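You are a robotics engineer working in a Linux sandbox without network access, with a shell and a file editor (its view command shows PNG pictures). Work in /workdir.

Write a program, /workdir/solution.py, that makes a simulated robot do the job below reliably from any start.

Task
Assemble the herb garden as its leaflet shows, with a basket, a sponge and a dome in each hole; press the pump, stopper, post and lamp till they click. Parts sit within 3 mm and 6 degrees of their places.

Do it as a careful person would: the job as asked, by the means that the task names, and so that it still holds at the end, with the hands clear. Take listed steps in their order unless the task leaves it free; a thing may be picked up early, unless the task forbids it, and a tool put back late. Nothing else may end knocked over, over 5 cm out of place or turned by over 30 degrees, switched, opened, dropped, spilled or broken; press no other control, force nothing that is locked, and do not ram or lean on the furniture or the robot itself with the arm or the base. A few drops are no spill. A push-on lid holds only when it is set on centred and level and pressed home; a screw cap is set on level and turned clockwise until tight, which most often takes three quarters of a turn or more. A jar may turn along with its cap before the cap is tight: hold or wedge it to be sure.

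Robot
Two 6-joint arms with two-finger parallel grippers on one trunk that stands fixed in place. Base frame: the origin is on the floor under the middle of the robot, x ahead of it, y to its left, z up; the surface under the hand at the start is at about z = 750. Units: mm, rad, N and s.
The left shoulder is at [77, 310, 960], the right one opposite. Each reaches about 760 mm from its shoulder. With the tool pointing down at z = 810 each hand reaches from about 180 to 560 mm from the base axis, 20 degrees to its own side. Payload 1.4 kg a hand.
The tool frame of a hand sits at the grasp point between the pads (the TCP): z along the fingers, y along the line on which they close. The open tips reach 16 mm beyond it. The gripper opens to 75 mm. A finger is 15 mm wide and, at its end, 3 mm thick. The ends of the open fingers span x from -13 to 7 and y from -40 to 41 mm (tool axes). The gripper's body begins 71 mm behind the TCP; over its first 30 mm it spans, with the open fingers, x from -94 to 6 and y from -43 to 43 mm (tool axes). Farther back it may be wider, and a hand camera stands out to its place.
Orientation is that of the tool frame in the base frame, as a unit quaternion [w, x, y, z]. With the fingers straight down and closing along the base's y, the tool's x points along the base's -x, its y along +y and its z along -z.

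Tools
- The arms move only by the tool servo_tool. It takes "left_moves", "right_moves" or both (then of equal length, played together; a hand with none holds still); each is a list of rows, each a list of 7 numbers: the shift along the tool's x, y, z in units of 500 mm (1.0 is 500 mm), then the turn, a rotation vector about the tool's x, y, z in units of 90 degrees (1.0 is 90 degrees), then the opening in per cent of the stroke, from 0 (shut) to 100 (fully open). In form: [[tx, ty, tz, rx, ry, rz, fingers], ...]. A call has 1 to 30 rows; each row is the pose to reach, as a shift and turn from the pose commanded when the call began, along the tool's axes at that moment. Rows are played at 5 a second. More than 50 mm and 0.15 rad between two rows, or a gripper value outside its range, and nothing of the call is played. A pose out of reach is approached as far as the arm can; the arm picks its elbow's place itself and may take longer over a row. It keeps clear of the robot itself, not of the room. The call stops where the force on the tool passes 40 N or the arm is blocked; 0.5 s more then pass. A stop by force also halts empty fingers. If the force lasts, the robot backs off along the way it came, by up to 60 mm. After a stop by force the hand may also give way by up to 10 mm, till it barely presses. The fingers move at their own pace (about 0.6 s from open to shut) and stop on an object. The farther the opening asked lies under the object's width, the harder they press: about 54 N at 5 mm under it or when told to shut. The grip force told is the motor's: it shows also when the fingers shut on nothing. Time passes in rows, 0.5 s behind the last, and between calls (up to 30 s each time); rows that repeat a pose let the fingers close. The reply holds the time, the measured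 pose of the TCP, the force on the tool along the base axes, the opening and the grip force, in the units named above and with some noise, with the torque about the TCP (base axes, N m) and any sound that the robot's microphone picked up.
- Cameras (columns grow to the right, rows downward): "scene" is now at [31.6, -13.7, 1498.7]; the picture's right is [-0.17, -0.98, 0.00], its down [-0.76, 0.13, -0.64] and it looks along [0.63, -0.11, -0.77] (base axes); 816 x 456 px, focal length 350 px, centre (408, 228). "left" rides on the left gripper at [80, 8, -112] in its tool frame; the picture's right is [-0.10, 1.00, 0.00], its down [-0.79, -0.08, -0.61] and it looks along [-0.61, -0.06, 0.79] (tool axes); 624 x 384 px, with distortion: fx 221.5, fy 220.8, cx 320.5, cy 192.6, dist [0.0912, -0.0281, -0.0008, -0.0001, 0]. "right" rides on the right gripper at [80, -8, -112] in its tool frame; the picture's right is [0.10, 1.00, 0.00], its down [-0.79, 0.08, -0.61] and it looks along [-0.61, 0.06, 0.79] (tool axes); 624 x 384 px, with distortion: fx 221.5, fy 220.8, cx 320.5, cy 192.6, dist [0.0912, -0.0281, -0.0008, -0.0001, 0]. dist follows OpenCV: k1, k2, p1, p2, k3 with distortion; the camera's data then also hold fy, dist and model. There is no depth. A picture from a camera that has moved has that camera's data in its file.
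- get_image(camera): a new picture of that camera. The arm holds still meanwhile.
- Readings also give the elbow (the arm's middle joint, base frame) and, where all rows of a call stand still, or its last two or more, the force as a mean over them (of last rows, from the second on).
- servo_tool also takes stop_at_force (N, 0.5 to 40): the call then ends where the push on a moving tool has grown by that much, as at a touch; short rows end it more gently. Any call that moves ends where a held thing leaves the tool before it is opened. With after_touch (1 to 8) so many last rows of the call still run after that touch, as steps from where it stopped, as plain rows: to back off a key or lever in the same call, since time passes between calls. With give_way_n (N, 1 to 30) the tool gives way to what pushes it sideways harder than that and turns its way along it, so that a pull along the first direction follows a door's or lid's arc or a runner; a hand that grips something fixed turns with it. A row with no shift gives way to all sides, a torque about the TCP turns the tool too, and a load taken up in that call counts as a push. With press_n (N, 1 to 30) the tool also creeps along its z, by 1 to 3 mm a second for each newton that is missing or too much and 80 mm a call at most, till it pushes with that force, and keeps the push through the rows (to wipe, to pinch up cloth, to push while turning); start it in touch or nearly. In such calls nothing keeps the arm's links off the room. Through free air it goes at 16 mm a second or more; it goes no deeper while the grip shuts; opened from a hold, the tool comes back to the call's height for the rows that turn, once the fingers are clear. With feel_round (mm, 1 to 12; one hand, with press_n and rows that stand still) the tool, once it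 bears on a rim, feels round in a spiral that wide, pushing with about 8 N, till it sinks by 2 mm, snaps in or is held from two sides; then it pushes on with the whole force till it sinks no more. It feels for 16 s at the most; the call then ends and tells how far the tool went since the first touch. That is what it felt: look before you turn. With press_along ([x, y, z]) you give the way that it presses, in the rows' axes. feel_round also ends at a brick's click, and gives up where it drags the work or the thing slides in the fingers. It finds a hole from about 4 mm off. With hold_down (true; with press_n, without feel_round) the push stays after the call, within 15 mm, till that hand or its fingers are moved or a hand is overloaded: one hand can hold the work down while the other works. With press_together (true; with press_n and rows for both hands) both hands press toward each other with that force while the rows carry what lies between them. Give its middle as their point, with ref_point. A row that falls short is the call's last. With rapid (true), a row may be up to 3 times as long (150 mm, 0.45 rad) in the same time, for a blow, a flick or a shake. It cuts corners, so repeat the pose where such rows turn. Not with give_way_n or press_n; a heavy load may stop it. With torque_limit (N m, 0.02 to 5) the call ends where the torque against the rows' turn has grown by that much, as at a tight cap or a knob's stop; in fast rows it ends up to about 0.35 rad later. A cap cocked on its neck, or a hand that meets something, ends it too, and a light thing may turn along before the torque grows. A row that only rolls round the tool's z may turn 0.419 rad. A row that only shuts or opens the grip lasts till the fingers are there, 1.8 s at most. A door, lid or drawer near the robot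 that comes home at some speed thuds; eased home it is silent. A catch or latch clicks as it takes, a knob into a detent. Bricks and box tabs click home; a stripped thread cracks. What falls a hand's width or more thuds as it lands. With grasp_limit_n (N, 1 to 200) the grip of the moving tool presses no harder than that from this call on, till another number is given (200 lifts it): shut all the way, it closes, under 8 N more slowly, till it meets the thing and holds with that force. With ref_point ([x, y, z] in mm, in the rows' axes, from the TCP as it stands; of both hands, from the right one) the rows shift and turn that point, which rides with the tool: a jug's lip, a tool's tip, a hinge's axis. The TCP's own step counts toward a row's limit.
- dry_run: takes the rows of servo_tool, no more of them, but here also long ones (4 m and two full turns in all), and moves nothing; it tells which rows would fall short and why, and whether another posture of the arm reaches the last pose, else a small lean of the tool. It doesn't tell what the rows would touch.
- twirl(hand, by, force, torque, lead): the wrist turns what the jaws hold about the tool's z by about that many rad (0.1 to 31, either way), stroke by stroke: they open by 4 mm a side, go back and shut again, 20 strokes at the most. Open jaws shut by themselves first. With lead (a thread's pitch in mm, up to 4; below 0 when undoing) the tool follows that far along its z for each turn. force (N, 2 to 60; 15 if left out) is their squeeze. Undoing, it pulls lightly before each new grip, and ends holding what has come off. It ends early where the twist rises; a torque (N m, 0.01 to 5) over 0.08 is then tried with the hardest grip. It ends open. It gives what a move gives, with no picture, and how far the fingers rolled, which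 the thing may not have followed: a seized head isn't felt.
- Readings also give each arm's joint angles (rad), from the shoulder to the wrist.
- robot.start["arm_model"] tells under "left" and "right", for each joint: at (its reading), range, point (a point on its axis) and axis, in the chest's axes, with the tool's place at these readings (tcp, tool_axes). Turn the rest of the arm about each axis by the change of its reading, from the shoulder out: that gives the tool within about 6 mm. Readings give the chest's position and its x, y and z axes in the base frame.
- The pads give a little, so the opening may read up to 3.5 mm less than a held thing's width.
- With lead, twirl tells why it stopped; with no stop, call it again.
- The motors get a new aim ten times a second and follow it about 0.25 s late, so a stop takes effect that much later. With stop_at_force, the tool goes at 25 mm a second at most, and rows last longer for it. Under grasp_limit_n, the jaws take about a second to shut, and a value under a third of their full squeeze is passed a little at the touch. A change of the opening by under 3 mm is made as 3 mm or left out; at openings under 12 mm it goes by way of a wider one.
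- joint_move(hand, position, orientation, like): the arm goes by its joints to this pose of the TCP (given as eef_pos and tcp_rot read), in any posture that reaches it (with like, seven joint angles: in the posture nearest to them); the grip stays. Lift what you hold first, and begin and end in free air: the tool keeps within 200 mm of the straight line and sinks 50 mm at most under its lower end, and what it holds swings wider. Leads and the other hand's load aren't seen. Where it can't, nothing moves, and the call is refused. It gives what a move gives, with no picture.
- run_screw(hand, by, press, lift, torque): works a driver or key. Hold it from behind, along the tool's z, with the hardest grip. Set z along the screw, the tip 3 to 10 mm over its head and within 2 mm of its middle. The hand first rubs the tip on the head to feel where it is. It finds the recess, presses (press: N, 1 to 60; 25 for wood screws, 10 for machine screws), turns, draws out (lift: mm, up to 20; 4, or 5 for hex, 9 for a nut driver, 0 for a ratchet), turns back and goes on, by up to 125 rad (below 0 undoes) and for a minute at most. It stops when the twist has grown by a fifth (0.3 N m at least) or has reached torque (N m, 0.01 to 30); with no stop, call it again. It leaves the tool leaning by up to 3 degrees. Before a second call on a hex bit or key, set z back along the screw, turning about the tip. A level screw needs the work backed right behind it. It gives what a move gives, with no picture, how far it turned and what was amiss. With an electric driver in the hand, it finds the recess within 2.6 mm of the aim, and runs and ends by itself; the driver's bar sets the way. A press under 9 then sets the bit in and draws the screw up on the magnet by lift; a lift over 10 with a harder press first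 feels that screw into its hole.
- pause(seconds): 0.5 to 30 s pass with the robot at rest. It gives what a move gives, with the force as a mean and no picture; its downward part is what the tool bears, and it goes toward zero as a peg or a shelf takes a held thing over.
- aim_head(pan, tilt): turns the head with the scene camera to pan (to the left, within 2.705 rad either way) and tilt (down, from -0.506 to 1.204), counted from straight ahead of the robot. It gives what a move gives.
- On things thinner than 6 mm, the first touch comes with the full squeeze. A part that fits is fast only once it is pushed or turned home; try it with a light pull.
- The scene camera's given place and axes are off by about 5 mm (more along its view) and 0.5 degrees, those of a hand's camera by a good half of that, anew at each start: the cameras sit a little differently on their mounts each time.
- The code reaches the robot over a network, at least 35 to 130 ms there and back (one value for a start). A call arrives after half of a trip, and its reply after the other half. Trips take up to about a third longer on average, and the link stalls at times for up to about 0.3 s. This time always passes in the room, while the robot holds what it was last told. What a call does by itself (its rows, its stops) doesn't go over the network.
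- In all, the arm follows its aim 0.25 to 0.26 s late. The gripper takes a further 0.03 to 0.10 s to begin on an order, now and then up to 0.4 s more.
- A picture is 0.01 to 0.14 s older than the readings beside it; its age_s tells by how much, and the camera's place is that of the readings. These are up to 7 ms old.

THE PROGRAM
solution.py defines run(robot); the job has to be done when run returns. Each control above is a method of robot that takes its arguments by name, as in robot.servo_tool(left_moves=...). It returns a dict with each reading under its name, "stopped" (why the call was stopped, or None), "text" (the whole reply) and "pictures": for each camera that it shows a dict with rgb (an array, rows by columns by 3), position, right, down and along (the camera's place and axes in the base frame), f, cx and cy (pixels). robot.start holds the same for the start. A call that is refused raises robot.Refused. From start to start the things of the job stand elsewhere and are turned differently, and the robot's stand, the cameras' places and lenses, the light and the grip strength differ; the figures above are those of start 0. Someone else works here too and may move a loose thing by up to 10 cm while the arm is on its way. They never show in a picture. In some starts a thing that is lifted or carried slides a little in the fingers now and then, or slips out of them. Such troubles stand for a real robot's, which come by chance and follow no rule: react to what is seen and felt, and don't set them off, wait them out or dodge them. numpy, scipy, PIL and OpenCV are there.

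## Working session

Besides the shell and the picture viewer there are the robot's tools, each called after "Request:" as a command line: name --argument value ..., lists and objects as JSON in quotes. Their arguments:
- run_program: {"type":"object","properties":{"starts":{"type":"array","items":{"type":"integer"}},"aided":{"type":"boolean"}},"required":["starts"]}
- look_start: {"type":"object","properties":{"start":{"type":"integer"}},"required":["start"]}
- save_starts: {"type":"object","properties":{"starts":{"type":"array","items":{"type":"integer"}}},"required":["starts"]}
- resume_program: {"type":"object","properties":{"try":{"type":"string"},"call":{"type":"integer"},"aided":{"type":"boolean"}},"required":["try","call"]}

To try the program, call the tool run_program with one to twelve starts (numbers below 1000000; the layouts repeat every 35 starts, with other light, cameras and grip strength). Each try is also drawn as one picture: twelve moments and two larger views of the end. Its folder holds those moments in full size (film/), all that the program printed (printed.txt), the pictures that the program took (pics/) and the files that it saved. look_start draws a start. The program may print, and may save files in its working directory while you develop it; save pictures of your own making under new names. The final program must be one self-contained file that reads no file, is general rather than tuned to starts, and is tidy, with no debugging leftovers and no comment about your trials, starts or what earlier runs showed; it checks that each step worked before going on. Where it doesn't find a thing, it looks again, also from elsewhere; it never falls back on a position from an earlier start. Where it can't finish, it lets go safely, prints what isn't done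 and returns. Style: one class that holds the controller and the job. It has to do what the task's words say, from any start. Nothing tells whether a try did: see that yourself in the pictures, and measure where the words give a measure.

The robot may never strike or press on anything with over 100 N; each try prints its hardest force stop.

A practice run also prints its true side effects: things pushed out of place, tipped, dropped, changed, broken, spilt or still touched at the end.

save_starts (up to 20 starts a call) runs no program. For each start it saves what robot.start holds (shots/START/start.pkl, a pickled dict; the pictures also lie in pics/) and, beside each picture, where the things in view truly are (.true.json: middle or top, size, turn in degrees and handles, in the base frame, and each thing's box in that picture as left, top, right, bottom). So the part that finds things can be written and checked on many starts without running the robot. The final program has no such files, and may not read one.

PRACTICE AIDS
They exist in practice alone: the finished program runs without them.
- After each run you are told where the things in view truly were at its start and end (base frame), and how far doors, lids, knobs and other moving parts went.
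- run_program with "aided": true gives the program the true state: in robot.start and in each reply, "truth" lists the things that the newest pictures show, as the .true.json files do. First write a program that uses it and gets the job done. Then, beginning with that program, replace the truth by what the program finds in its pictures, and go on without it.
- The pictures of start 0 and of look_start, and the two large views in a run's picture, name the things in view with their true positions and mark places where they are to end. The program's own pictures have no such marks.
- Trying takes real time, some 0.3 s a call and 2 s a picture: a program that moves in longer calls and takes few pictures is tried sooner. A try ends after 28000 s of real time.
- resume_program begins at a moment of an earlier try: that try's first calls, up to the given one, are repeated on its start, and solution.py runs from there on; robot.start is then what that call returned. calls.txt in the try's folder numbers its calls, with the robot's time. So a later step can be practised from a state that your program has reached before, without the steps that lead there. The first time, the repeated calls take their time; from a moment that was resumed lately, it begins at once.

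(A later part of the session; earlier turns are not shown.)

```bash
cd /workdir; cat src/g_hands.py; cat dev/x_dev.py dev/x_1.py dev/x_2.py dev/ed.py dev/build.py dev/v.py
```

```text
    # ---------------------------------------------------------------------------- planning

    @staticmethod
    def grasp(thing, side, tilt):
        """The tool's pose in a part's frame when it faces the part from this side."""
        grip, angle = GRIPS[thing.kind], np.radians(tilt)
        return shift(0, grip.y, grip.tip + 6 * np.cos(angle) + 7 * abs(np.sin(angle))) @ tool(side, tilt) @ inv(PINCH)

    @staticmethod
    def alike(thing):
        """The turns about its axis that leave a part looking the same."""
        return [spin(angle) for angle in range(0, 360, KINDS[thing.kind].repeat or 15)]

    def strain(self, arm, T, lift):
        """How awkward a tool pose and the one above it are for the arm; infinite if out of reach."""
        low, high = [self.joints_for(arm, shift(z=z) @ T) for z in (0, lift)]
        free = min(leeway(low), leeway(high))
        return np.inf if free < .08 else 30 * max(0, .35 - free) + abs(low[5]) + 2 * abs(low[4] - np.pi / 2)

    def crowding(self, arm, T, opening, lift, ignore=()):
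        """How near the open hand comes to things on its way down to T; infinite if it would touch one."""
        gap = min(self.room(arm, shift(z=z) @ T, opening, ignore=ignore) for z in (0, lift / 2, lift))
        return np.inf if gap < 1 else max(0, 7 - gap)

    def best_turn(self, arm, thing, T, grasp, opening, lift):
        """Of the turns that leave the part at T looking the same, the handiest one, as (cost, turn)."""
        best = (np.inf, None)
        for cost, turned in sorted([(self.strain(arm, T @ turned @ grasp, lift), turned) for turned in self.alike(thing)],
                                   key=first):
            if cost < best[0]:
                best = min(best, (cost + self.crowding(arm, T @ turned @ grasp, opening, lift, [thing]), turned), key=first)
        return best

    def plan(self, thing, base, seat):
        """The handiest arm and grasp for taking a part to its seat, or None."""
        grip, best = GRIPS[thing.kind], (np.inf, None)
        for tilt, arm, (side, width) in itertools.product(range(0, 50, 6), self.arms, grip.widths.items()):
            cost, grasp = tilt / 8 + 1.5 * (arm is not self.last_arm), self.grasp(thing, side, tilt)
            if cost < best[0]:
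                taking, before = self.best_turn(arm, thing, self.where(thing), grasp, width + 16, 45)
                if cost + taking < best[0]:
                    putting, after = self.best_turn(arm, thing, shift(z=grip.drop) @ self.where(base) @ seat, grasp, width + 12, grip.depth + 30)
                    if cost + taking + putting < best[0]:
                        best = cost + taking + putting, Record(arm=arm, grasp=before @ grasp, width=width,
                                                               base=base, seat=seat @ after @ inv(before))
        return best[1]

    # ---------------------------------------------------------------------------- handling

    def look(self, eye):
        view = self.snap(eye)
        view.placed = self.match(view)
        return view

    def use(self, arm):
        """Clears the other arm out of the way of this one."""
        self.park(self.left if arm is self.right else self.right)
        self.last_arm = arm

    def miss(self, arm, goal, point=PINCH):
        """How far a frame that rides on the tool is from where it would be at the goal, in the base's axes."""
        here, there = self.hand(arm) @ point, goal @ point
        return np.r_[here[:3, 3] - there[:3, 3], to_twist(here @ inv(there))[3:]]

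    def settle(self, arm, goal, play, point=PINCH):
        """Brings the hand to rest at the goal, within the play if it can."""
        for _ in range(5):
            miss = self.miss(arm, goal, point)
            if np.hypot(*miss[:2]) < play and abs(miss[2]) < 3 and np.linalg.norm(miss[3:]) < .015:
                break
            self.line_to(arm, goal, shake=True)

    def take(self, thing, plan):
        """Grips a part where it stands. Tells whether the fingers hold it."""
        arm, above = plan.arm, shift(z=40)
        self.use(arm)
        self.travel(arm, above @ self.where(thing) @ plan.grasp, shake=True, grip=min(75, plan.width + 20))
        for _ in range(3):
            self.look(arm)
            goal = self.where(thing) @ plan.grasp
            if np.linalg.norm(self.miss(arm, above @ goal)[:2]) < 5:
                break
            self.settle(arm, above @ goal, 2)
        self.glide(arm, goal, exact=True)
        self.note('down', arm, goal)
        self.squeeze(arm, 0, GRIPS[thing.kind].force)
        if abs(self.opening(arm) - plan.width + 1.5) > 5:
            return False
        slid = to_twist(inv(self.hand(arm) @ PINCH) @ self.where(thing) @ plan.grasp @ PINCH) * (1, 0, 1, 0, 1, 0)
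        thing.T, thing.holder, arm.held = PINCH @ from_twist(slid) @ inv(PINCH) @ inv(plan.grasp), arm, thing
        thing.shape, pinch = KINDS[thing.kind].shape, inv(thing.T) @ PINCH
        self.forget(thing, covariance(GRIPPED, pinch))
        thing.drift = covariance(GRIPPED / 4, pinch)
        return True

    def let_go(self, arm, holder, width):
        thing = arm.held
        T = self.where(thing)
        self.relax(arm)
        self.squeeze(arm, min(75, width + 14))
        thing.T, thing.holder, arm.held = T if holder is None else inv(holder.T) @ T, holder, None
        self.glide(arm, shift(z=40) @ self.hand(arm))

    def put(self, plan):
        arm, thing = plan.arm, plan.arm.held
        grip = GRIPS[thing.kind]
        above = shift(z=grip.depth + 9)

        def goal():
            return self.where(plan.base) @ plan.seat @ inv(thing.T)
        self.glide(arm, shift(z=40) @ self.hand(arm))
        self.look(arm)
        self.travel(arm, shift(z=15) @ above @ goal(), shake=True)
        self.look(arm)
        for _ in range(3):
            self.settle(arm, above @ goal(), grip.play, thing.T)
            self.look(arm)
            self.note('hover', arm, above @ goal(), thing.T)
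            if np.hypot(*self.miss(arm, goal(), thing.T)[:2]) < 1.5 * grip.play:
                break
        self.glide(arm, shift(z=grip.drop) @ goal())
        self.note('in', arm, goal(), thing.T)
        if thing.kind in CLICKING:
            self.press(arm, goal(), thing)
        self.look(arm)
        self.note('end', arm, goal(), thing.T)
        self.let_go(arm, self.tank, plan.width)
        thing.T = inv(self.tank.T) @ self.where(plan.base) @ plan.seat
        self.forget(thing, covariance([.7, .7, .05, 1e-4, 1e-4, .005]))
        if thing.kind == 'deck':
            self.tank.shape = COVERED_TANK
        thing.drift = covariance(SEATED)
        self.look(arm)

    def press(self, arm, goal, thing):
        for force in (5, 10, 16, 22, 28, 33):
            q = self.joints_for(arm, goal)
            lever = (goal @ thing.T)[:3, 3] - goal[:3, 3]
            push = np.array([0, 0, -force])
            bend = jacobian(arm.sign, q).T @ np.r_[push, np.cross(lever, push)] / STIFFNESS
            done = self.send(arm, self.rows_through(arm, [q + bend], 12))
            self.note('press %d' % force, arm, goal, thing.T)
            if not done or 'snap' in self.reading.get('heard', ''):
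                break
        self.send(arm, self.rows_through(arm, [self.joints(arm)], 20))
        self.note('unpressed', arm, goal, thing.T)

    # ---------------------------------------------------------------------------- the tank

    def tank_way(self):
        """Poses by which the tank slides to the near end of the lane between the trays, its peg away."""
        right, left = sorted([tray.T[:2, 3] for tray in self.all('tray')], key=lambda place: place[1])
        near, lane = max(left[0] - 105, 270), (left[1] + right[1]) / 2
        now = np.r_[self.tank.T[:2, 3], wrap(heading(self.tank.T) + 90)]
        stops = [now, (near, lane + 22, 0)]
        if abs(now[2]) > 20:
            stops[1:1] = [(max(near, 340), lane, now[2]), (max(near, 340), lane, 0)]
        way = [point for a, b in zip(stops, stops[1:])
               for point in np.linspace(a, b, int(np.linalg.norm(np.subtract(a, b) * (1, 1, 2)) / 15) + 2)[1:]]
        return [shift(x, y, TABLE) @ spin(yaw - 90) for x, y, yaw in way]

    def plan_slide(self, way):
        """The grasp of the tank's peg that follows the way farthest."""
        best = (0, None)
        for tilt, arm, side in itertools.product(range(0, 50, 8), self.arms, GRIPS['tank'].widths):
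            grasp = self.grasp(self.tank, side, tilt)
            cost = self.strain(arm, self.tank.T @ grasp, 40)
            if cost < np.inf and self.crowding(arm, self.tank.T @ grasp, 35, 40) < np.inf:
                reached = list(itertools.takewhile(lambda T: self.strain(arm, T @ grasp, 40) < np.inf
                                                   and self.room(arm, T @ grasp, 35, ignore=[self.tank]) > 12, way))
                gain = len(reached) - (cost + tilt / 8) / 20
                best = max(best, (gain, Record(arm=arm, grasp=grasp, width=15, way=reached)), key=first)
        return best[1]

    def slide_tank(self):
        tank = self.tank
        for _ in range(5):
            way = self.tank_way()
            if distance(tank.T, way[-1]) < 18 and abs(wrap(heading(tank.T) + 90)) < 6:
                return
            plan = self.plan_slide(way)
            self.note('slide %s %d/%d' % (plan.arm.name, len(plan.way), len(way)), plan.arm, tank.T @ plan.grasp)
            if not self.take(tank, plan):
                return
            arm = plan.arm
            self.send(arm, self.rows_through(arm, [self.joints_for(arm, T @ inv(tank.T)) for T in plan.way], 12))
            goal = plan.way[-1] @ inv(tank.T)
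            self.note('slid', arm, goal, tank.T)
            for _ in range(2):
                self.send(arm, self.rows_through(arm, [self.aim(arm) + .8 * (self.joints_for(arm, goal) - self.joints(arm))], 8))
                self.note('slid', arm, goal, tank.T)
            self.let_go(arm, None, 15)
            tank.T = shift(*tank.T[:2, 3], TABLE) @ spin(heading(tank.T))
            self.forget(tank, covariance(UNSURE))
            tank.drift = covariance(STANDING)
            self.look(arm)

    # ----------------------------------------------------------------------------- the job

    def survey(self):
        for arm in self.arms:
            self.park(arm)
        view = self.snap(self.head)
        self.discover(view)
        self.match(view)
        self.tank = self.all('tank')[0]
        for arm in self.arms[::-1]:
            self.use(arm)
            self.travel(arm, shift(330, self.tank.T[1, 3] - 130 * arm.sign, 940) @ tool(15 * arm.sign, 15), shake=True)
            self.look(arm)

    def fit(self, name, base, seat):
        loose = [thing for thing in self.all(name) if thing.holder is None]
        thing, base = min(loose, key=lambda thing: distance(thing.T, self.tank.T)), self.all(base)[0]
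        if name == 'lamp':
            seat = spin(-90 * round(heading(base.T) / 90)) @ seat
        plan = self.plan(thing, base, seat)
        if self.take(thing, plan):
            self.put(plan)
import pickle,time,os,traceback,re,copy
np.set_printoptions(suppress=True,linewidth=170,precision=1)
class Rec:
    def __init__(s,r): s.r=r; s.start=r.start; s.log=[]; s.looks=[]; s.Refused=r.Refused; s.truth=r.start.get('truth')
    def __getattr__(s,n):
        def f(**k):
            o=getattr(s.r,n)(**k); c=dict(o)
            if o.get('truth'): s.truth=o['truth']
            c['pictures']={a:{**p,'rgb':cv2.imencode('.png',p['rgb'])[1]} for a,p in (o.get('pictures') or {}).items()}
            s.log.append((n,k,c)); return o
        return f
def overlay(g,v,sc=2):
    im=cv2.resize(np.clip(v.rgb,0,255).astype(np.uint8)[:,:,::-1],None,fx=sc,fy=sc,interpolation=cv2.INTER_CUBIC); im=(255*(im/255.)**.8).astype(np.uint8); cov=g.covers(v)
    for t in g.things:
        l=g.trace(v,t,g.in_view(v,t),cov)
        for u in l.pixels: cv2.circle(im,tuple(np.round(((u+.5)*sc-.5)*8).astype(int)),6,(0,0,255),-1,cv2.LINE_AA,3)
        if len(l.pixels): cv2.putText(im,'%s%.2f'%(t.kind[:2],t.match or 0),tuple((l.pixels.mean(0)*sc).astype(int)),0,.4,(0,255,255),1)
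    return im
LOG=open('dev.txt','w')
def say(*a): print(*a,file=LOG,flush=True)
def tw(x): return '[%5.1f %5.1f %5.1f | %4.1f %4.1f %4.1f]'%(*x[:3],*np.degrees(x[3:]))
class Dev(HerbGarden):
    def n(s): return len(s.robot.log)+getattr(s,'base',0)
    def note(s,what,arm=None,goal=None,point=PINCH):
        if arm is None: return say('%3d %s'%(s.n(),what))
        r=s.reading; snd=[r.get('heard','')]
        say('%3d %-10s'%(s.n(),what),arm.name[0],tw(s.miss(arm,goal,point)),'F',np.array(r[arm.name+'_force']),'op %.1f'%s.opening(arm),r['stopped'] or '',*snd)
    def send(s,arm,joints,grip=None,**o):
        ok=super().send(arm,joints,grip,**o)
        if s.reading.get('heard'): say('%3d HEARD'%s.n(),repr(s.reading['heard']))
        if not ok: say('%3d STOP'%s.n(),s.reading['stopped'],s.reading['text'][:200].replace('\n',' '))
        return ok
    def match(s,v):
        held=getattr(v.eye,'held',None); b=held and held.T; h0=v.T; ok=super().match(v)
        cv2.imwrite('v%03d.jpg'%s.n(),overlay(s,v),[1,85])
        s.robot.looks.append(Record(n=len(s.robot.log),eye=v.eye.name,T=v.T,ok=ok,mount=getattr(v.eye,'mount',None),opening=getattr(v,'opening',0),q=getattr(v,'q',None),gains=np.mean(v.eye.gains,0),
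            things=[Record(i=i,kind=t.kind,ep=getattr(t,'ep',0),T=s.in_view(v,t),match=t.match,held=t.holder is v.eye,seated=t.holder is s.tank and t.holder is not None,plain=t.shape is KINDS[t.kind].shape) for i,t in enumerate(s.things)]))
        d=np.r_[v.T[:3,3]-h0[:3,3],to_twist(v.T@inv(h0))[3:]]
        say('%3d  look'%s.n(),v.eye.name[0],'' if ok else 'FAILED',tw(d),('held %s %.2f'%(tw(to_twist(inv(PINCH)@held.T@inv(b)@PINCH)),held.match or 0)) if held else '',
            ' '.join('%s%02d'%(t.kind[:2],100*t.match) for t in s.things if t.match is not None and (t.match<.45 or t.kind=='tank' or t.holder is not None)))
        return ok
    def forget(s,t,d): t.ep=getattr(t,'ep',0)+1; super().forget(t,d)
    def plan(s,thing,base,seat):
        t=time.time(); p=super().plan(thing,base,seat)
        if p: 
            A=s.where(thing)@p.grasp; B=s.where(base)@p.seat@p.grasp
            say('%3d PLAN'%s.n(),thing.kind,p.arm.name,'at',s.where(thing)[:3,3],'yaw %.0f -> %.0f tilt %.0f'%(wrap(heading(A)+180),wrap(heading(B)+180),np.degrees(np.arccos(np.clip(-A[2,2],-1,1)))),'%.1fs'%(time.time()-t))
        else: say('NO PLAN',thing.kind)
        return p
    def save(s,name):
        r=s.robot; s.robot=None; d=dict(s.__dict__); s.robot=r; d['base']=s.n(); pickle.dump(d,open('state_%s_%d.pkl'%(name,s.n()),'wb'))
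    def load(s,f):
        r=s.robot; s.__dict__.update(pickle.load(open(f,'rb'))); s.robot=r; s.reading={**s.reading,**r.start}
        for t in s.things: t.shape=COVERED_TANK if t.kind=='tank' and len(t.shape.edges)<len(TANK.edges) else KINDS[t.kind].shape if t.holder is not None else getattr(KINDS[t.kind],'racked',KINDS[t.kind].shape)
def run(robot):
    r=Rec(robot); g=Dev(r)
    try: job(g)
    except Exception: traceback.print_exc(file=LOG); traceback.print_exc()
    LOG.flush(); pickle.dump((robot.start,r.log),open('log.pkl','wb')); pickle.dump(r.looks,open('looks.pkl','wb'))
def job(g):
    g.survey(); g.save('survey'); g.slide_tank(); g.save('tank')
    for i,step in enumerate(STEPS):
        g.fit(*step); g.save('s%d'%i)
    for a in g.arms: g.park(a)
    g.look(g.head)
    for t in g.robot.truth or []: say(t)
def press(s,arm,goal,thing):
    q=s.joints_for(arm,goal); lever=(goal@thing.T)[:3,3]-goal[:3,3]; push=np.array([0,0,-1.])
    bend=jacobian(arm.sign,q).T@np.r_[push,np.cross(lever,push)]/STIFFNESS
    say('bend',bend*1000*25)
    for rep in range(2):
      for force in (5,10,14,18,22,25,28,31):
        s.send(arm,s.rows_through(arm,[q+force*bend],12)); s.note('press %d'%force,arm,goal,thing.T); say('      ',(s.joints(arm)-q)*1000,np.array(s.reading[arm.name+'_moment'])*100)
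        if s.reading.get('heard'): break
      for force in np.linspace(force,0,6)[1:]:
        s.send(arm,s.rows_through(arm,[q+force*bend],12)); s.note('back %d'%force,arm,goal,thing.T); say('      ',(s.joints(arm)-q)*1000,np.array(s.reading[arm.name+'_moment'])*100)
Dev.press=press
def job(g):
    g.load('/workdir/runs/012_start1/state_s1_71.pkl')
    g.fit(*STEPS[2])
    for t in g.robot.truth or []:
        if 'stopper' in t['name']: say(t)
def sub(f,a,b,n=1):
    f='/workdir/src/'+{'a':'a_geometry','b':'b_shapes','c':'c_camera','d':'d_kit','e':'e_see','f':'f_move','g':'g_hands','h':'h_job'}.get(f,f)+'.py'
    s=open(f).read(); assert s.count(a)>=1,(f,a); open(f,'w').write(s.replace(a,b,n))
def between(f,a,b,new):
    f='/workdir/src/'+{'a':'a_geometry','b':'b_shapes','c':'c_camera','d':'d_kit','e':'e_see','f':'f_move','g':'g_hands','h':'h_job'}.get(f,f)+'.py'
    s=open(f).read(); i=s.index(a); j=s.index(b,i) if b else len(s); open(f,'w').write(s[:i]+new+s[j:])
import glob,sys
s=''.join(open(f).read() for f in sorted(glob.glob('/workdir/src/[a-y]_*.py')))
if len(sys.argv)>1: s+='\n'+''.join(open('/workdir/dev/'+f).read() for f in sys.argv[1:])
else: s+=open('/workdir/src/z_run.py').read()
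compile(s,'solution.py','exec'); open('/workdir/solution.py','w').write(s); print(s.count('\n'),'lines')
import sys,cv2,zoom,glob
run=glob.glob('/workdir/runs/'+sys.argv[1]+'*')[0]; ims=[]; sc=.75
for a in sys.argv[2:]:
    if a[0]=='x': sc=float(a[1:]); continue
    n,_,box=a.partition(':'); im=cv2.imread('%s/v%03d.jpg'%(run,int(n)))
    if box: x0,y0,x1,y1=map(int,box.split(',')); im=im[y0:y1,x0:x1]
    im=cv2.resize(im,None,fx=sc,fy=sc,interpolation=cv2.INTER_AREA if sc<1 else cv2.INTER_CUBIC); cv2.putText(im,n,(5,20),0,.7,(0,255,0),2); ims.append(im)
zoom.pack(ims,1900)
```

```bash
cd /workdir; cat runs/012_start1/dev.txt | cut -c1-200 | head -150
```

```text
  3  look s  [  3.6   2.5  -4.2 | -0.2  0.1 -0.0]  ta75
  5  look r  [ -8.7  -0.5  -2.6 | -0.9 -5.3  1.5]  ta76
  9  look l  [ -4.0  -6.2  -4.0 |  0.2 -2.1  1.5]  ta79
  9 slide right 11/11 r [-439.7 -376.6 161.4 | 14.3 30.2 -67.8] F [-1.2  3.4 -2.1] op 75.1  
 12  look r  [ -5.3  -1.6 -13.9 | -0.2  1.0  0.1]  ta69
 14  look r  [ -0.3   0.7  -0.9 | -0.0  0.0 -0.0]  ta60
 15 down       r [  0.3   0.1  -0.4 | -0.1 -0.1  0.3] F [-8.4 -1.7  0.1] op 35.0  
 17 slid       r [ 19.2  -2.2  -4.8 | -0.1 -2.5 -1.3] F [ 8.  -0.7 -4.9] op 18.0  
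 18 slid       r [  5.1  -0.3  -2.3 | -0.0 -0.6 -1.2] F [ 6.3 -1.7 -5.4] op 18.0  
 19 slid       r [ -0.4  -0.4  -1.2 | -0.1  0.1 -0.4] F [ 5.4 -1.9 -5.7] op 18.0  
 23  look r  [  0.2   4.8   1.7 |  0.1 -0.3  0.1]  tr35 ta63 do35
 23 PLAN pump right at [356.3  29.5 774. ] yaw 3 -> -1 tilt 6 0.0s
 25  look r  [ -2.6   7.1  -8.6 |  0.2  0.1 -0.2]  tr28 ta65
 27  look r  [ -1.0   1.0   0.0 | -0.1  0.0  0.0]  tr35 ta66
 29 down       r [  0.4  -1.7  -2.0 | -0.2  0.1 -0.2] F [-2.1 -2.9  1.4] op 61.9  
 32  look r  [  0.5  -0.4  -0.2 | -0.1 -0.0 -0.1] held [  0.1  -0.0  -0.6 | -0.1 -0.4  0.1] 0.64 ta67 pu63
 34  look r  [ -1.1   1.4   0.8 |  0.2 -0.3 -0.1] held [ -0.2   0.1  -0.0 | -0.0 -0.2  0.1] 0.72 tr28 ta65 do39 pu71
 39  look r  [ -0.1  -0.2  -0.4 | -0.1  0.0  0.1] held [ -0.0   0.0  -0.1 |  0.0 -0.1 -0.0] 0.52 ta66 do25 pu51
 39 hover      r [ -0.6  -0.5  -0.4 | -0.1 -0.1  0.2] F [ 0.6  0.4 -1.7] op 41.1  
 40 in         r [ -0.5  -0.6   2.5 | -0.2 -0.0  0.1] F [ 0.1 -0.5  4.2] op 41.1  
 41 press 5    r [  0.0  -0.8   2.6 | -0.1 -0.1  0.1] F [-2.2 -1.1  5.7] op 41.1  
 42 press 10   r [  0.4  -0.9   2.4 | -0.2 -0.2 -0.1] F [-0.1 -0.8  9. ] op 41.1  
 43 HEARD 'snap'
 43 press 16   r [ -0.2  -1.4   1.2 | -0.3 -0.4 -0.1] F [-0.9 -0.4 16.5] op 41.1  snap
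 44 unpressed  r [ -0.7   0.2   1.5 | -0.2 -0.2  0.2] F [-3.7 -1.6 -1.4] op 41.1  
 45  look r  [ -0.2   0.0  -0.5 |  0.1 -0.0 -0.0] held [  0.1  -0.0  -0.1 | -0.0 -0.0  0.0] 0.39 ta77 do32 pu38
 45 end        r [ -1.0   0.3   1.1 | -0.1 -0.3  0.2] F [-3.7 -1.6 -1.4] op 41.1  
 49  look r  [  0.2  -0.2   0.7 | -0.1 -0.1 -0.2]  tr44 ta63 do39 pu77
 49 PLAN deck right at [ 402.2 -494.3  774. ] yaw -0 -> -1 tilt 0 0.0s
 51  look r  [ -6.3  -7.4  -4.5 |  0.1  0.0  0.1]  ta90
 53  look r  [ -0.3   0.3  -0.3 | -0.0 -0.1  0.0]  ta89
 55 down       r [ -0.3  -0.4  -1.2 | -0.2 -0.0 -0.0] F [ 1.5 -0.6  3.1] op 32.3  
 58  look r FAILED [  0.0   0.0   0.0 |  0.0  0.0  0.0] held [ -0.0   0.0  -0.0 |  0.0  0.0  0.0] 0.87 ta89 de87
 60  look r  [ -0.1   3.8  -0.2 |  0.1 -0.4 -0.1] held [  0.0   0.1  -2.4 | -0.2  0.4 -0.2] 0.89 ta79 de88
 62  look r  [ -0.3   0.9  -0.2 |  0.1 -0.0  0.1] held [ -0.0  -0.0  -0.1 | -0.0 -0.0  0.0] 0.90 ta81 de89 do40
 62 hover      r [ -0.2   1.8  -1.4 |  0.0  0.1  0.2] F [ 0.7  0.  -0.9] op 13.6  
 65  look r  [ -0.2   0.3  -0.1 | -0.1  0.0  0.1] held [  0.0  -0.0  -0.0 |  0.0 -0.0 -0.0] 0.88 ta82 de88
 65 hover      r [  0.0  -0.1   0.0 | -0.2 -0.1  0.0] F [ 1.6  0.7 -1.8] op 13.6  
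 66 in         r [ -0.6   0.6   2.2 |  0.1 -0.5  0.0] F [-1.6 -0.4  2.4] op 13.6  
 67  look r  [  0.0  -0.5   1.5 | -0.1  0.2 -0.0] held [  0.0  -0.0   0.0 |  0.0  0.1  0.0] 0.71 ta88 de70
 67 end        r [ -1.1  -0.4   3.4 | -0.0 -0.2  0.0] F [-1.6 -0.4  2.4] op 13.6  
 71  look r  [  0.5   0.5   0.4 |  0.0 -0.0 -0.1]  ta78 de63
 71 PLAN stopper right at [351.7 139.7 774. ] yaw 59 -> 30 tilt 30 0.3s
 73  look r  [ -4.0   3.4  -3.5 | -0.1  0.0 -0.1]  
 75  look r  [ -0.9   0.9  -0.7 | -0.0 -0.0  0.1]  
 76 down       r [  0.8  -0.5   0.3 | -0.2 -0.0 -0.0] F [-0.6 -0.1  2.4] op 45.6  
 79  look r  [ -0.2  -0.1  -0.7 | -0.1 -0.0  0.0] held [ -1.0   0.0  -0.1 | -0.0  0.0  0.0] 0.45 st44
 81  look r  [ -1.6   3.5   6.7 |  0.1 -0.5  0.1] held [ -0.2   0.0   0.1 | -0.0  0.2  0.0] 0.55 tr41 tr44 ta86 de62 po28 st55 ba40 ba43
 84  look r  [  0.3  -0.2  -0.3 | -0.0 -0.0 -0.1] held [  0.2  -0.0  -0.2 | -0.0 -0.0  0.0] 0.67 tr29 tr38 ta85 de48 po40 st67 ba43
 84 hover      r [ -0.4  -0.3  -0.7 | -0.0  0.1 -0.1] F [-1.4 -1.1 -1. ] op 24.8  
 85 in         r [  0.8   0.5   2.2 |  0.2 -0.1 -0.2] F [1.3 0.1 6.2] op 24.8  
 86 press 5    r [  0.8  -1.0   1.8 |  0.0 -0.2 -0.1] F [-1.4 -0.8  6.3] op 24.8  
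 87 press 10   r [  0.9  -1.6   1.7 | -0.2 -0.2 -0.2] F [ 1.   0.6 10. ] op 24.8  
 88 press 16   r [  0.5  -2.7   1.2 | -0.5 -0.1 -0.0] F [ 0.1 -0.1 17.3] op 24.8  
 89 press 22   r [ -3.1  -5.5  -2.8 | -1.1  0.6 -0.1] F [ 0.5 -0.8 20.4] op 24.8  
 90 HEARD 'snap'
 90 press 28   r [ -4.8  -7.9  -4.5 | -1.6  1.0 -0.2] F [ 0.6 -1.8 24. ] op 24.8  snap
 91 HEARD 'pop'
 91 unpressed  r [  2.0  -1.0   2.1 |  0.0 -0.5 -0.2] F [0.7 2.5 2.8] op 24.8  pop
 92  look r  [ -0.1   0.6  -0.2 |  0.1  0.1  0.1] held [ -0.1  -0.0  -0.0 | -0.0  0.3  0.0] 0.76 tr30 tr39 ta79 de23 st76 ba26
 92 end        r [  1.6  -0.1   2.0 |  0.0 -0.1 -0.2] F [0.7 2.5 2.8] op 24.8  pop
 96  look r  [ -0.2  -0.1   1.4 | -0.2 -0.1 -0.1]  tr39 ta89 de53 po27 st41 ba44
 96 PLAN basket right at [590.6   6.2 774. ] yaw 30 -> 30 tilt 48 0.2s
 98  look r  [ -3.4  -2.3  -6.6 | -0.3  0.1 -0.1]  
100 down       r [ -0.8   1.0  -1.0 |  0.3 -0.0  0.3] F [-0.2  0.4  2.4] op 59.8  
103  look r  [ -0.1  -0.3  -0.4 | -0.1 -0.0  0.0] held [ -0.1   0.1  -0.0 | -0.0 -0.3  0.0] 0.42 ba41
105  look r  [  1.1   3.8   4.2 | -0.0 -0.3 -0.1] held [ -0.2  -0.0   0.1 | -0.0 -0.3  0.0] 0.43 ta68 de17 ba44 ba43
111  look r  [ -1.9   0.3   0.5 | -0.0 -0.0  0.1] held [  0.1  -0.0   0.0 |  0.0  0.0 -0.0] 0.40 tr43 ta68 de43 st00 ba39
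111 hover      r [ -3.7  -0.0   1.0 | -0.0 -0.0  0.4] F [-1.3 -0.6  0.4] op 38.8  
114  look r  [  0.8  -0.0  -0.5 |  0.0 -0.0 -0.0] held [  0.0   0.0  -0.0 |  0.0  0.1 -0.0] 0.40 ta70 de40 ba39 ba41
114 hover      r [  0.5  -0.7  -0.7 |  0.0 -0.0 -0.1] F [-1.4 -0.2 -0.4] op 38.8  
115 in         r [ -0.8  -0.3   4.5 | -0.1  0.1 -0.0] F [-2.  -2.4  6.9] op 38.8  
116  look r  [  1.4  -0.8  -2.1 |  0.1 -0.1 -0.1] held [ -0.0  -0.0  -0.0 |  0.0  0.1 -0.0] 0.32 tr37 ta67 de60 st17 ba26 ba32 ba29 sp20
116 end        r [  0.8  -1.3   2.7 | -0.1  0.0 -0.1] F [-2.  -2.4  6.9] op 38.8  
120  look r  [ -0.4  -0.1   1.3 | -0.0 -0.1  0.0]  ta61 de56 ba70
120 PLAN basket left at [586.1  77.1 774. ] yaw -14 -> -61 tilt 48 0.1s
124  look l  [ -1.4   0.8   2.5 |  0.0 -0.1 -0.0]  tr21
125 down       l [ -1.9   0.9  -0.5 |  0.0  0.2 -0.1] F [-1.2 -0.1  1.5] op 59.8  
128  look l  [ -0.5  -0.4  -0.2 |  0.1 -0.0 -0.0] held [  1.3   0.0   0.4 |  0.0 -1.3 -0.0] 0.56 tr06 ba56
130  look l  [  4.5   2.3  -0.1 |  0.5 -0.4 -0.3] held [ -0.1   0.0   0.0 |  0.0 -0.3 -0.1] 0.43 ta76 de71 ba42
132  look l  [  0.6   0.1  -0.2 | -0.0 -0.0  0.0] held [ -0.0   0.0   0.0 |  0.0 -0.2 -0.0] 0.43 ta70 de77 ba42
132 hover      l [  0.6  -0.2   1.4 | -0.3 -0.1 -0.0] F [ 0.3 -0.5  0.7] op 38.4  
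133 in         l [ -0.4   0.0   3.1 | -0.0 -0.0  0.1] F [-0.2 -0.5  1.9] op 38.4  
134  look l  [  0.0   0.6   0.0 | -0.0  0.1  0.0] held [  0.0  -0.0  -0.1 |  0.0 -0.2 -0.0] 0.43 ta66 de76 st10 ba43 ba06
134 end        l [ -0.4   0.5   3.1 | -0.3 -0.1  0.1] F [-0.2 -0.5  1.9] op 38.4  
138  look l  [  0.5   0.2  -0.3 |  0.1  0.0  0.1]  ta72 de71 st00 ba36
138 PLAN basket left at [581.4 147.6 774. ] yaw -14 -> -45 tilt 30 0.2s
140  look l  [ -0.7  -3.2   0.9 | -0.7 -0.2  0.3]  
142 down       l [ -0.6   1.3  -1.7 |  0.1 -0.0 -0.0] F [-2.9  0.2  1.1] op 60.2  
145  look l  [ -0.6  -1.2  -0.4 | -0.0 -0.0 -0.1] held [  1.3   0.1   0.5 |  0.0 -0.5 -0.0] 0.54 ba54
147  look l  [  1.0   1.8  -0.3 |  0.2 -0.2  0.2] held [ -0.2   0.0   0.0 | -0.0 -0.2  0.0] 0.26 ta87 de85 st56 ba55 ba26
151  look l  [ -0.8  -0.3  -0.1 |  0.0 -0.0 -0.1] held [ -0.2  -0.0  -0.3 |  0.0 -0.3 -0.0] 0.33 ta89 de91 st51 ba51 ba64 ba32
151 hover      l [  0.1  -1.3  -1.2 | -0.4 -0.2 -0.1] F [ 0.8 -3.4  0.6] op 38.8  
152 in         l [ -0.6  -0.1   4.0 | -0.2 -0.2  0.1] F [ 1.6 -3.   2.3] op 38.8  
153  look l  [ -0.1  -0.0   0.1 | -0.1 -0.1  0.0] held [ -0.1  -0.0  -0.2 |  0.0 -0.1 -0.0] 0.30 ta82 de73 st39 ba45 ba66 ba30
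153 end        l [ -0.0  -0.3   4.5 | -0.4 -0.4  0.1] F [ 1.6 -3.   2.3] op 38.8  
157  look l  [  0.5   0.3  -0.9 |  0.1  0.0  0.1]  ta80 de76 st51 ba54 ba62 ba39
157 PLAN basket left at [576.9 217.5 774. ] yaw -14 -> -60 tilt 48 0.1s
159  look l  [ -1.5  -4.7   2.8 | -0.3  0.2 -0.2]  
161  look l  [  0.2   0.4  -0.1 | -0.0  0.0  0.0]  
162 down       l [ -0.6  -0.4   0.2 |  0.0 -0.0 -0.0] F [-1.4 -0.3  1.9] op 59.5  
165  look l  [  0.2   0.7  -0.4 | -0.1  0.1  0.1] held [  1.1   0.1   0.3 |  0.0 -0.2 -0.1] 0.46 ba45 sp44
168  look l  [  4.1   1.8  -1.6 |  0.3 -0.3 -0.0] held [ -0.1   0.0   0.2 |  0.0 -0.1 -0.0] 0.31 ta67 de73 po34 st18 ba56 ba30
171  look l  [ -0.2  -0.1   0.2 |  0.0 -0.0 -0.0] held [ -0.1   0.0   0.2 |  0.0 -0.0 -0.0] 0.33 ta69 de79 po30 st19 ba55 ba33
171 hover      l [  0.1  -1.2   1.1 | -0.2  0.1 -0.2] F [ 1.  -1.2  0.6] op 38.1  
172 in         l [ -0.2   1.8   0.9 |  0.2 -0.1  0.3] F [-2.9  4.5  2.4] op 38.1  
173  look l  [ -1.2  -0.0   0.1 | -0.0 -0.0  0.1] held [  0.0   0.0  -0.1 | -0.0 -0.2  0.0] 0.36 ta42 po07 st24 ba40 ba36 ba26
173 end        l [ -1.2   1.7   1.0 |  0.1 -0.2  0.4] F [-2.9  4.5  2.4] op 38.1  
177  look l  [ -0.1  -0.3  -1.1 |  0.1  0.0 -0.1]  ta72 po38 st20 ba51 ba37
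NO PLAN sponge
Traceback (most recent call last):
  File "solution.py", line 1181, in run
    try: job(g)
         ~~~^^^
  File "solution.py", line 1187, in job
    g.fit(*step); g.save('s%d'%i)
    ~~~~~^^^^^^^
  File "solution.py", line 1126, in fit
    if self.take(thing, plan):
       ~~~~~~~~~^^^^^^^^^^^^^
  File "solution.py", line 983, in take
    arm, above = plan.arm, shift(z=40)
                 ^^^^^^^^
AttributeError: 'NoneType' object has no attribute 'arm'
```

View /workdir/start0/pics/000_scene.png

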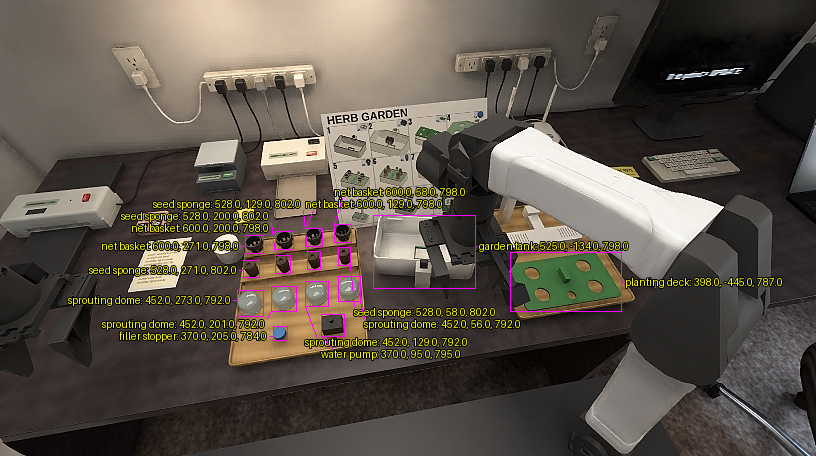

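```bash
cd /workdir; cat runs/013_start1/dev.txt | cut -c1-200; ls runs/012_start1 | head -80
```

```text
 71 PLAN stopper right at [351.7 139.7 774. ] yaw 59 -> 30 tilt 30 0.3s
 73  look r  [ -3.6   3.5  -4.1 | -0.2  0.0 -0.1]  
 75 down       r [ -0.3  -1.0  -1.5 |  0.1  0.1  0.1] F [-0.4  0.7  1.4] op 45.6  
 78  look r  [ -1.5   0.5  -0.5 | -0.1 -0.0  0.1] held [ -0.9   0.0  -0.2 |  0.0 -0.1 -0.0] 0.38 st38
 80  look r  [ -1.9   3.5   6.9 |  0.1 -0.5  0.0] held [ -0.2   0.0   0.0 | -0.0  0.1  0.0] 0.50 ta87 de48 po25 st49 ba44 ba44
 84  look r  [  0.9  -0.6  -0.5 |  0.0  0.0 -0.1] held [  0.0  -0.0  -0.1 |  0.0  0.0 -0.0] 0.56 ta87 de42 po33 st56 ba40
 84 hover      r [  1.2  -1.2  -0.5 | -0.0 -0.1 -0.1] F [-1.4 -0.1 -0.6] op 24.8  
 90  look r  [  0.1   0.1   0.0 |  0.0 -0.0 -0.0] held [  0.1  -0.0  -0.2 |  0.0 -0.1  0.0] 0.58 ta85 de40 po42 st58
 90 hover      r [  0.6   0.3   1.5 |  0.1 -0.3  0.1] F [-0.9 -1.4 -0.8] op 24.8  
 91 in         r [  1.8   1.2   2.4 |  0.2 -0.3  0.1] F [0.4 0.2 4. ] op 24.8  
bend [ -0.   83.2  82.4 167.4  12.4  -2. ]
 92 press 5    r [  1.8  -0.2   2.0 | -0.0 -0.3  0.1] F [2.1 1.3 5.3] op 24.8  
       [-2.  -3.1 -5.5  4.8  0.6 -4.2] [-2.  5. -2.]
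 93 press 10   r [  1.7  -1.3   1.4 | -0.3 -0.2  0.1] F [ 0.   0.2 11. ] op 24.8  
       [-3.  -1.6 -5.4  6.1  3.2 -7.8] [-1. -6. -5.]
 94 press 14   r [  1.3  -1.8   1.2 | -0.6 -0.3  0.0] F [-0.1 -2.8 15.6] op 24.8  
       [ 0.3 -2.3 -4.1  6.5 10.3 -6.1] [ 16. -23.  10.]
 95 press 18   r [  0.0  -3.3  -0.4 | -1.0  0.1 -0.0] F [-1.9 -2.2 19.2] op 24.8  
       [-0.8  2.  -4.1 11.  12.3 -7.2] [  8. -28.   8.]
 96 press 22   r [ -1.2  -5.0  -2.0 | -1.3  0.4  0.0] F [-0.7 -1.2 19.6] op 24.8  
       [ -2.6   4.7  -1.7  13.1  14.1 -10.9] [ 17. -34.   6.]
 97 press 25   r [ -3.5  -6.7  -3.9 | -1.5  0.7 -0.0] F [ 2.2 -0.4 23.7] op 24.8  
       [ -4.2   4.3   5.6  12.3  14.2 -12.6] [ 22. -30.   4.]
 98 press 28   r [ -3.5  -7.4  -4.1 | -1.6  0.6 -0.0] F [ 1.7 -2.8 26.8] op 24.8  
       [ -5.    4.3   6.5  11.8  15.8 -13.8] [ 26. -41.  12.]
 99 press 31   r [ -3.5  -8.5  -4.2 | -1.9  0.7 -0.1] F [-0.4 -2.2 28.6] op 24.8  
       [ -6.2   5.2   5.2  15.3  19.  -15.2] [ 28. -47.   8.]
100 back 24    r [ -3.0  -7.4  -4.0 | -1.6  0.7 -0.2] F [-2.1 -1.1 23.8] op 24.8  
       [ -5.9   5.9   4.3  12.7  16.  -12.3] [ 21. -48. -11.]
101 back 18    r [ -0.6  -3.8  -1.2 | -1.2  0.3  0.1] F [-2.  -2.  19.1] op 24.8  
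       [-0.7  4.4 -4.2 13.1 13.1 -9.3] [ 22. -38.  -2.]
102 back 12    r [  1.7  -2.0   1.5 | -0.4 -0.4  0.1] F [-0.5 -0.1 14.4] op 24.8  
       [-3.6 -4.  -3.1  4.6  5.3 -8.8] [ 19. -21.   4.]
103 back 6     r [  1.7  -0.2   1.8 | -0.2 -0.5 -0.0] F [ 0.3 -1.4  8.1] op 24.8  
       [ 1.5 -5.5 -1.2 -0.2  6.7 -1.9] [  3. -11.   3.]
104 back 0     r [  2.0   0.9   2.3 |  0.2 -0.5 -0.0] F [0.  0.6 0.7] op 24.8  
       [ 0.6 -5.9 -1.8 -2.5  1.4  0.4] [ 2. -6. -3.]
105 press 5    r [  1.8   0.0   2.1 | -0.0 -0.4  0.1] F [1.4 1.1 6.9] op 24.8  
       [-1.  -4.5 -4.1  2.8  1.4 -3.3] [0. 3. 0.]
106 press 10   r [  1.9  -1.0   1.8 | -0.2 -0.3  0.0] F [ 0.7 -0.7 10.9] op 24.8  
       [-2.  -2.8 -5.1  4.9  4.4 -5.1] [ 9. -7. -1.]
107 press 14   r [  2.0  -2.3   1.6 | -0.5 -0.4 -0.1] F [-1.9 -1.  14.4] op 24.8  
       [-3.7 -3.9 -3.8  5.5  7.6 -7.4] [  8. -19.   3.]
108 press 18   r [  1.2  -2.9   1.1 | -0.8 -0.4 -0.0] F [ 0.9 -1.1 19.2] op 24.8  
       [-0.3 -3.8 -2.4  7.1 13.9 -7.5] [ 14. -19.   8.]
109 press 22   r [ -2.9  -5.8  -3.9 | -1.4  0.7  0.0] F [ 0.1  0.2 20.9] op 24.8  
       [ -3.2   7.8   2.6  11.4  12.7 -11.4] [ 19. -32.   4.]
110 press 25   r [ -3.1  -6.4  -3.8 | -1.6  0.7 -0.0] F [ 1.5 -2.  22.7] op 24.8  
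       [ -2.    6.6   3.2  12.8  17.  -11.1] [ 32. -32.   9.]
111 press 28   r [ -3.1  -7.5  -4.1 | -1.7  0.6 -0.1] F [ 1.3 -0.9 26.9] op 24.8  
       [ -4.7   6.    4.5  12.8  18.  -13.4] [ 27. -45.  10.]
112 press 31   r [ -3.2  -8.3  -4.1 | -1.8  0.6 -0.1] F [-0.6 -0.7 28.3] op 24.8  
       [ -5.5   4.5   6.   13.3  19.6 -14.6] [ 26. -45.   3.]
113 back 24    r [ -2.6  -6.4  -3.3 | -1.5  0.6 -0.0] F [-1.6 -2.8 22. ] op 24.8  
       [ -4.3   4.9   2.9  12.4  14.5 -12.8] [ 26. -40.   3.]
114 back 18    r [  0.3  -3.3  -0.5 | -0.9 -0.1  0.1] F [ 0.7 -1.5 19.6] op 24.8  
       [-0.5  0.6 -0.6  5.2 12.8 -9. ] [ 17. -24.   5.]
115 back 12    r [  1.6  -1.2   1.5 | -0.4 -0.5  0.2] F [-2.2 -1.4 13.6] op 24.8  
       [-0.4 -4.6 -1.5  1.7  6.6 -7.8] [ 14. -26.   6.]
116 back 6     r [  2.0  -0.0   2.0 | -0.2 -0.5 -0.0] F [-1.3 -1.4  8.9] op 24.8  
       [ 1.7 -4.4 -2.8  0.3  6.8 -1.7] [ 7. -5.  3.]
117 back 0     r [  2.2   0.9   2.0 |  0.3 -0.5  0.0] F [ 0.6 -0.6  1.6] op 24.8  
       [-1.  -4.5 -1.5 -4.5 -1.2 -0.7] [ 0.  3. -1.]
118  look r  [ -0.1   0.3  -0.1 | -0.0  0.1  0.0] held [  0.1  -0.0  -0.1 | -0.0  0.0  0.0] 0.75 ta81 de64 st74 ba27
118 end        r [  1.9   1.1   1.8 |  0.3 -0.4 -0.0] F [ 0.6 -0.6  1.6] op 24.8  
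122  look r  [ -0.2   0.1   1.1 | -0.0 -0.1 -0.0]  ta90 de72 po32 st81
{'name': 'filler stopper', 'centre': [315.0, -166.0, 826.0], 'size': [26.0, 26.0, 20.0], 'yaw': -116.0, 'tilt': 0, 'foot_top_z': [816.0, 836.0]}
calls.txt
dev.txt
film
film.png
log.pkl
pics
printed.txt
solution.py
state_s0_49.pkl
state_s1_71.pkl
state_s2_96.pkl
state_s3_120.pkl
state_s4_138.pkl
state_s5_157.pkl
state_s6_177.pkl
state_survey_9.pkl
state_tank_23.pkl
v003.jpg
v005.jpg
v009.jpg
v012.jpg
v014.jpg
v023.jpg
v025.jpg
v027.jpg
v032.jpg
v034.jpg
v039.jpg
v045.jpg
v049.jpg
v051.jpg
v053.jpg
v058.jpg
v060.jpg
v062.jpg
v065.jpg
v067.jpg
v071.jpg
v073.jpg
v075.jpg
v079.jpg
v081.jpg
v084.jpg
v092.jpg
v096.jpg
v098.jpg
v103.jpg
v105.jpg
v111.jpg
v114.jpg
v116.jpg
v120.jpg
v124.jpg
v128.jpg
v130.jpg
v132.jpg
v134.jpg
v138.jpg
v140.jpg
v145.jpg
v147.jpg
v151.jpg
v153.jpg
v157.jpg
v159.jpg
v161.jpg
v165.jpg
v168.jpg
v171.jpg
v173.jpg
v177.jpg
```

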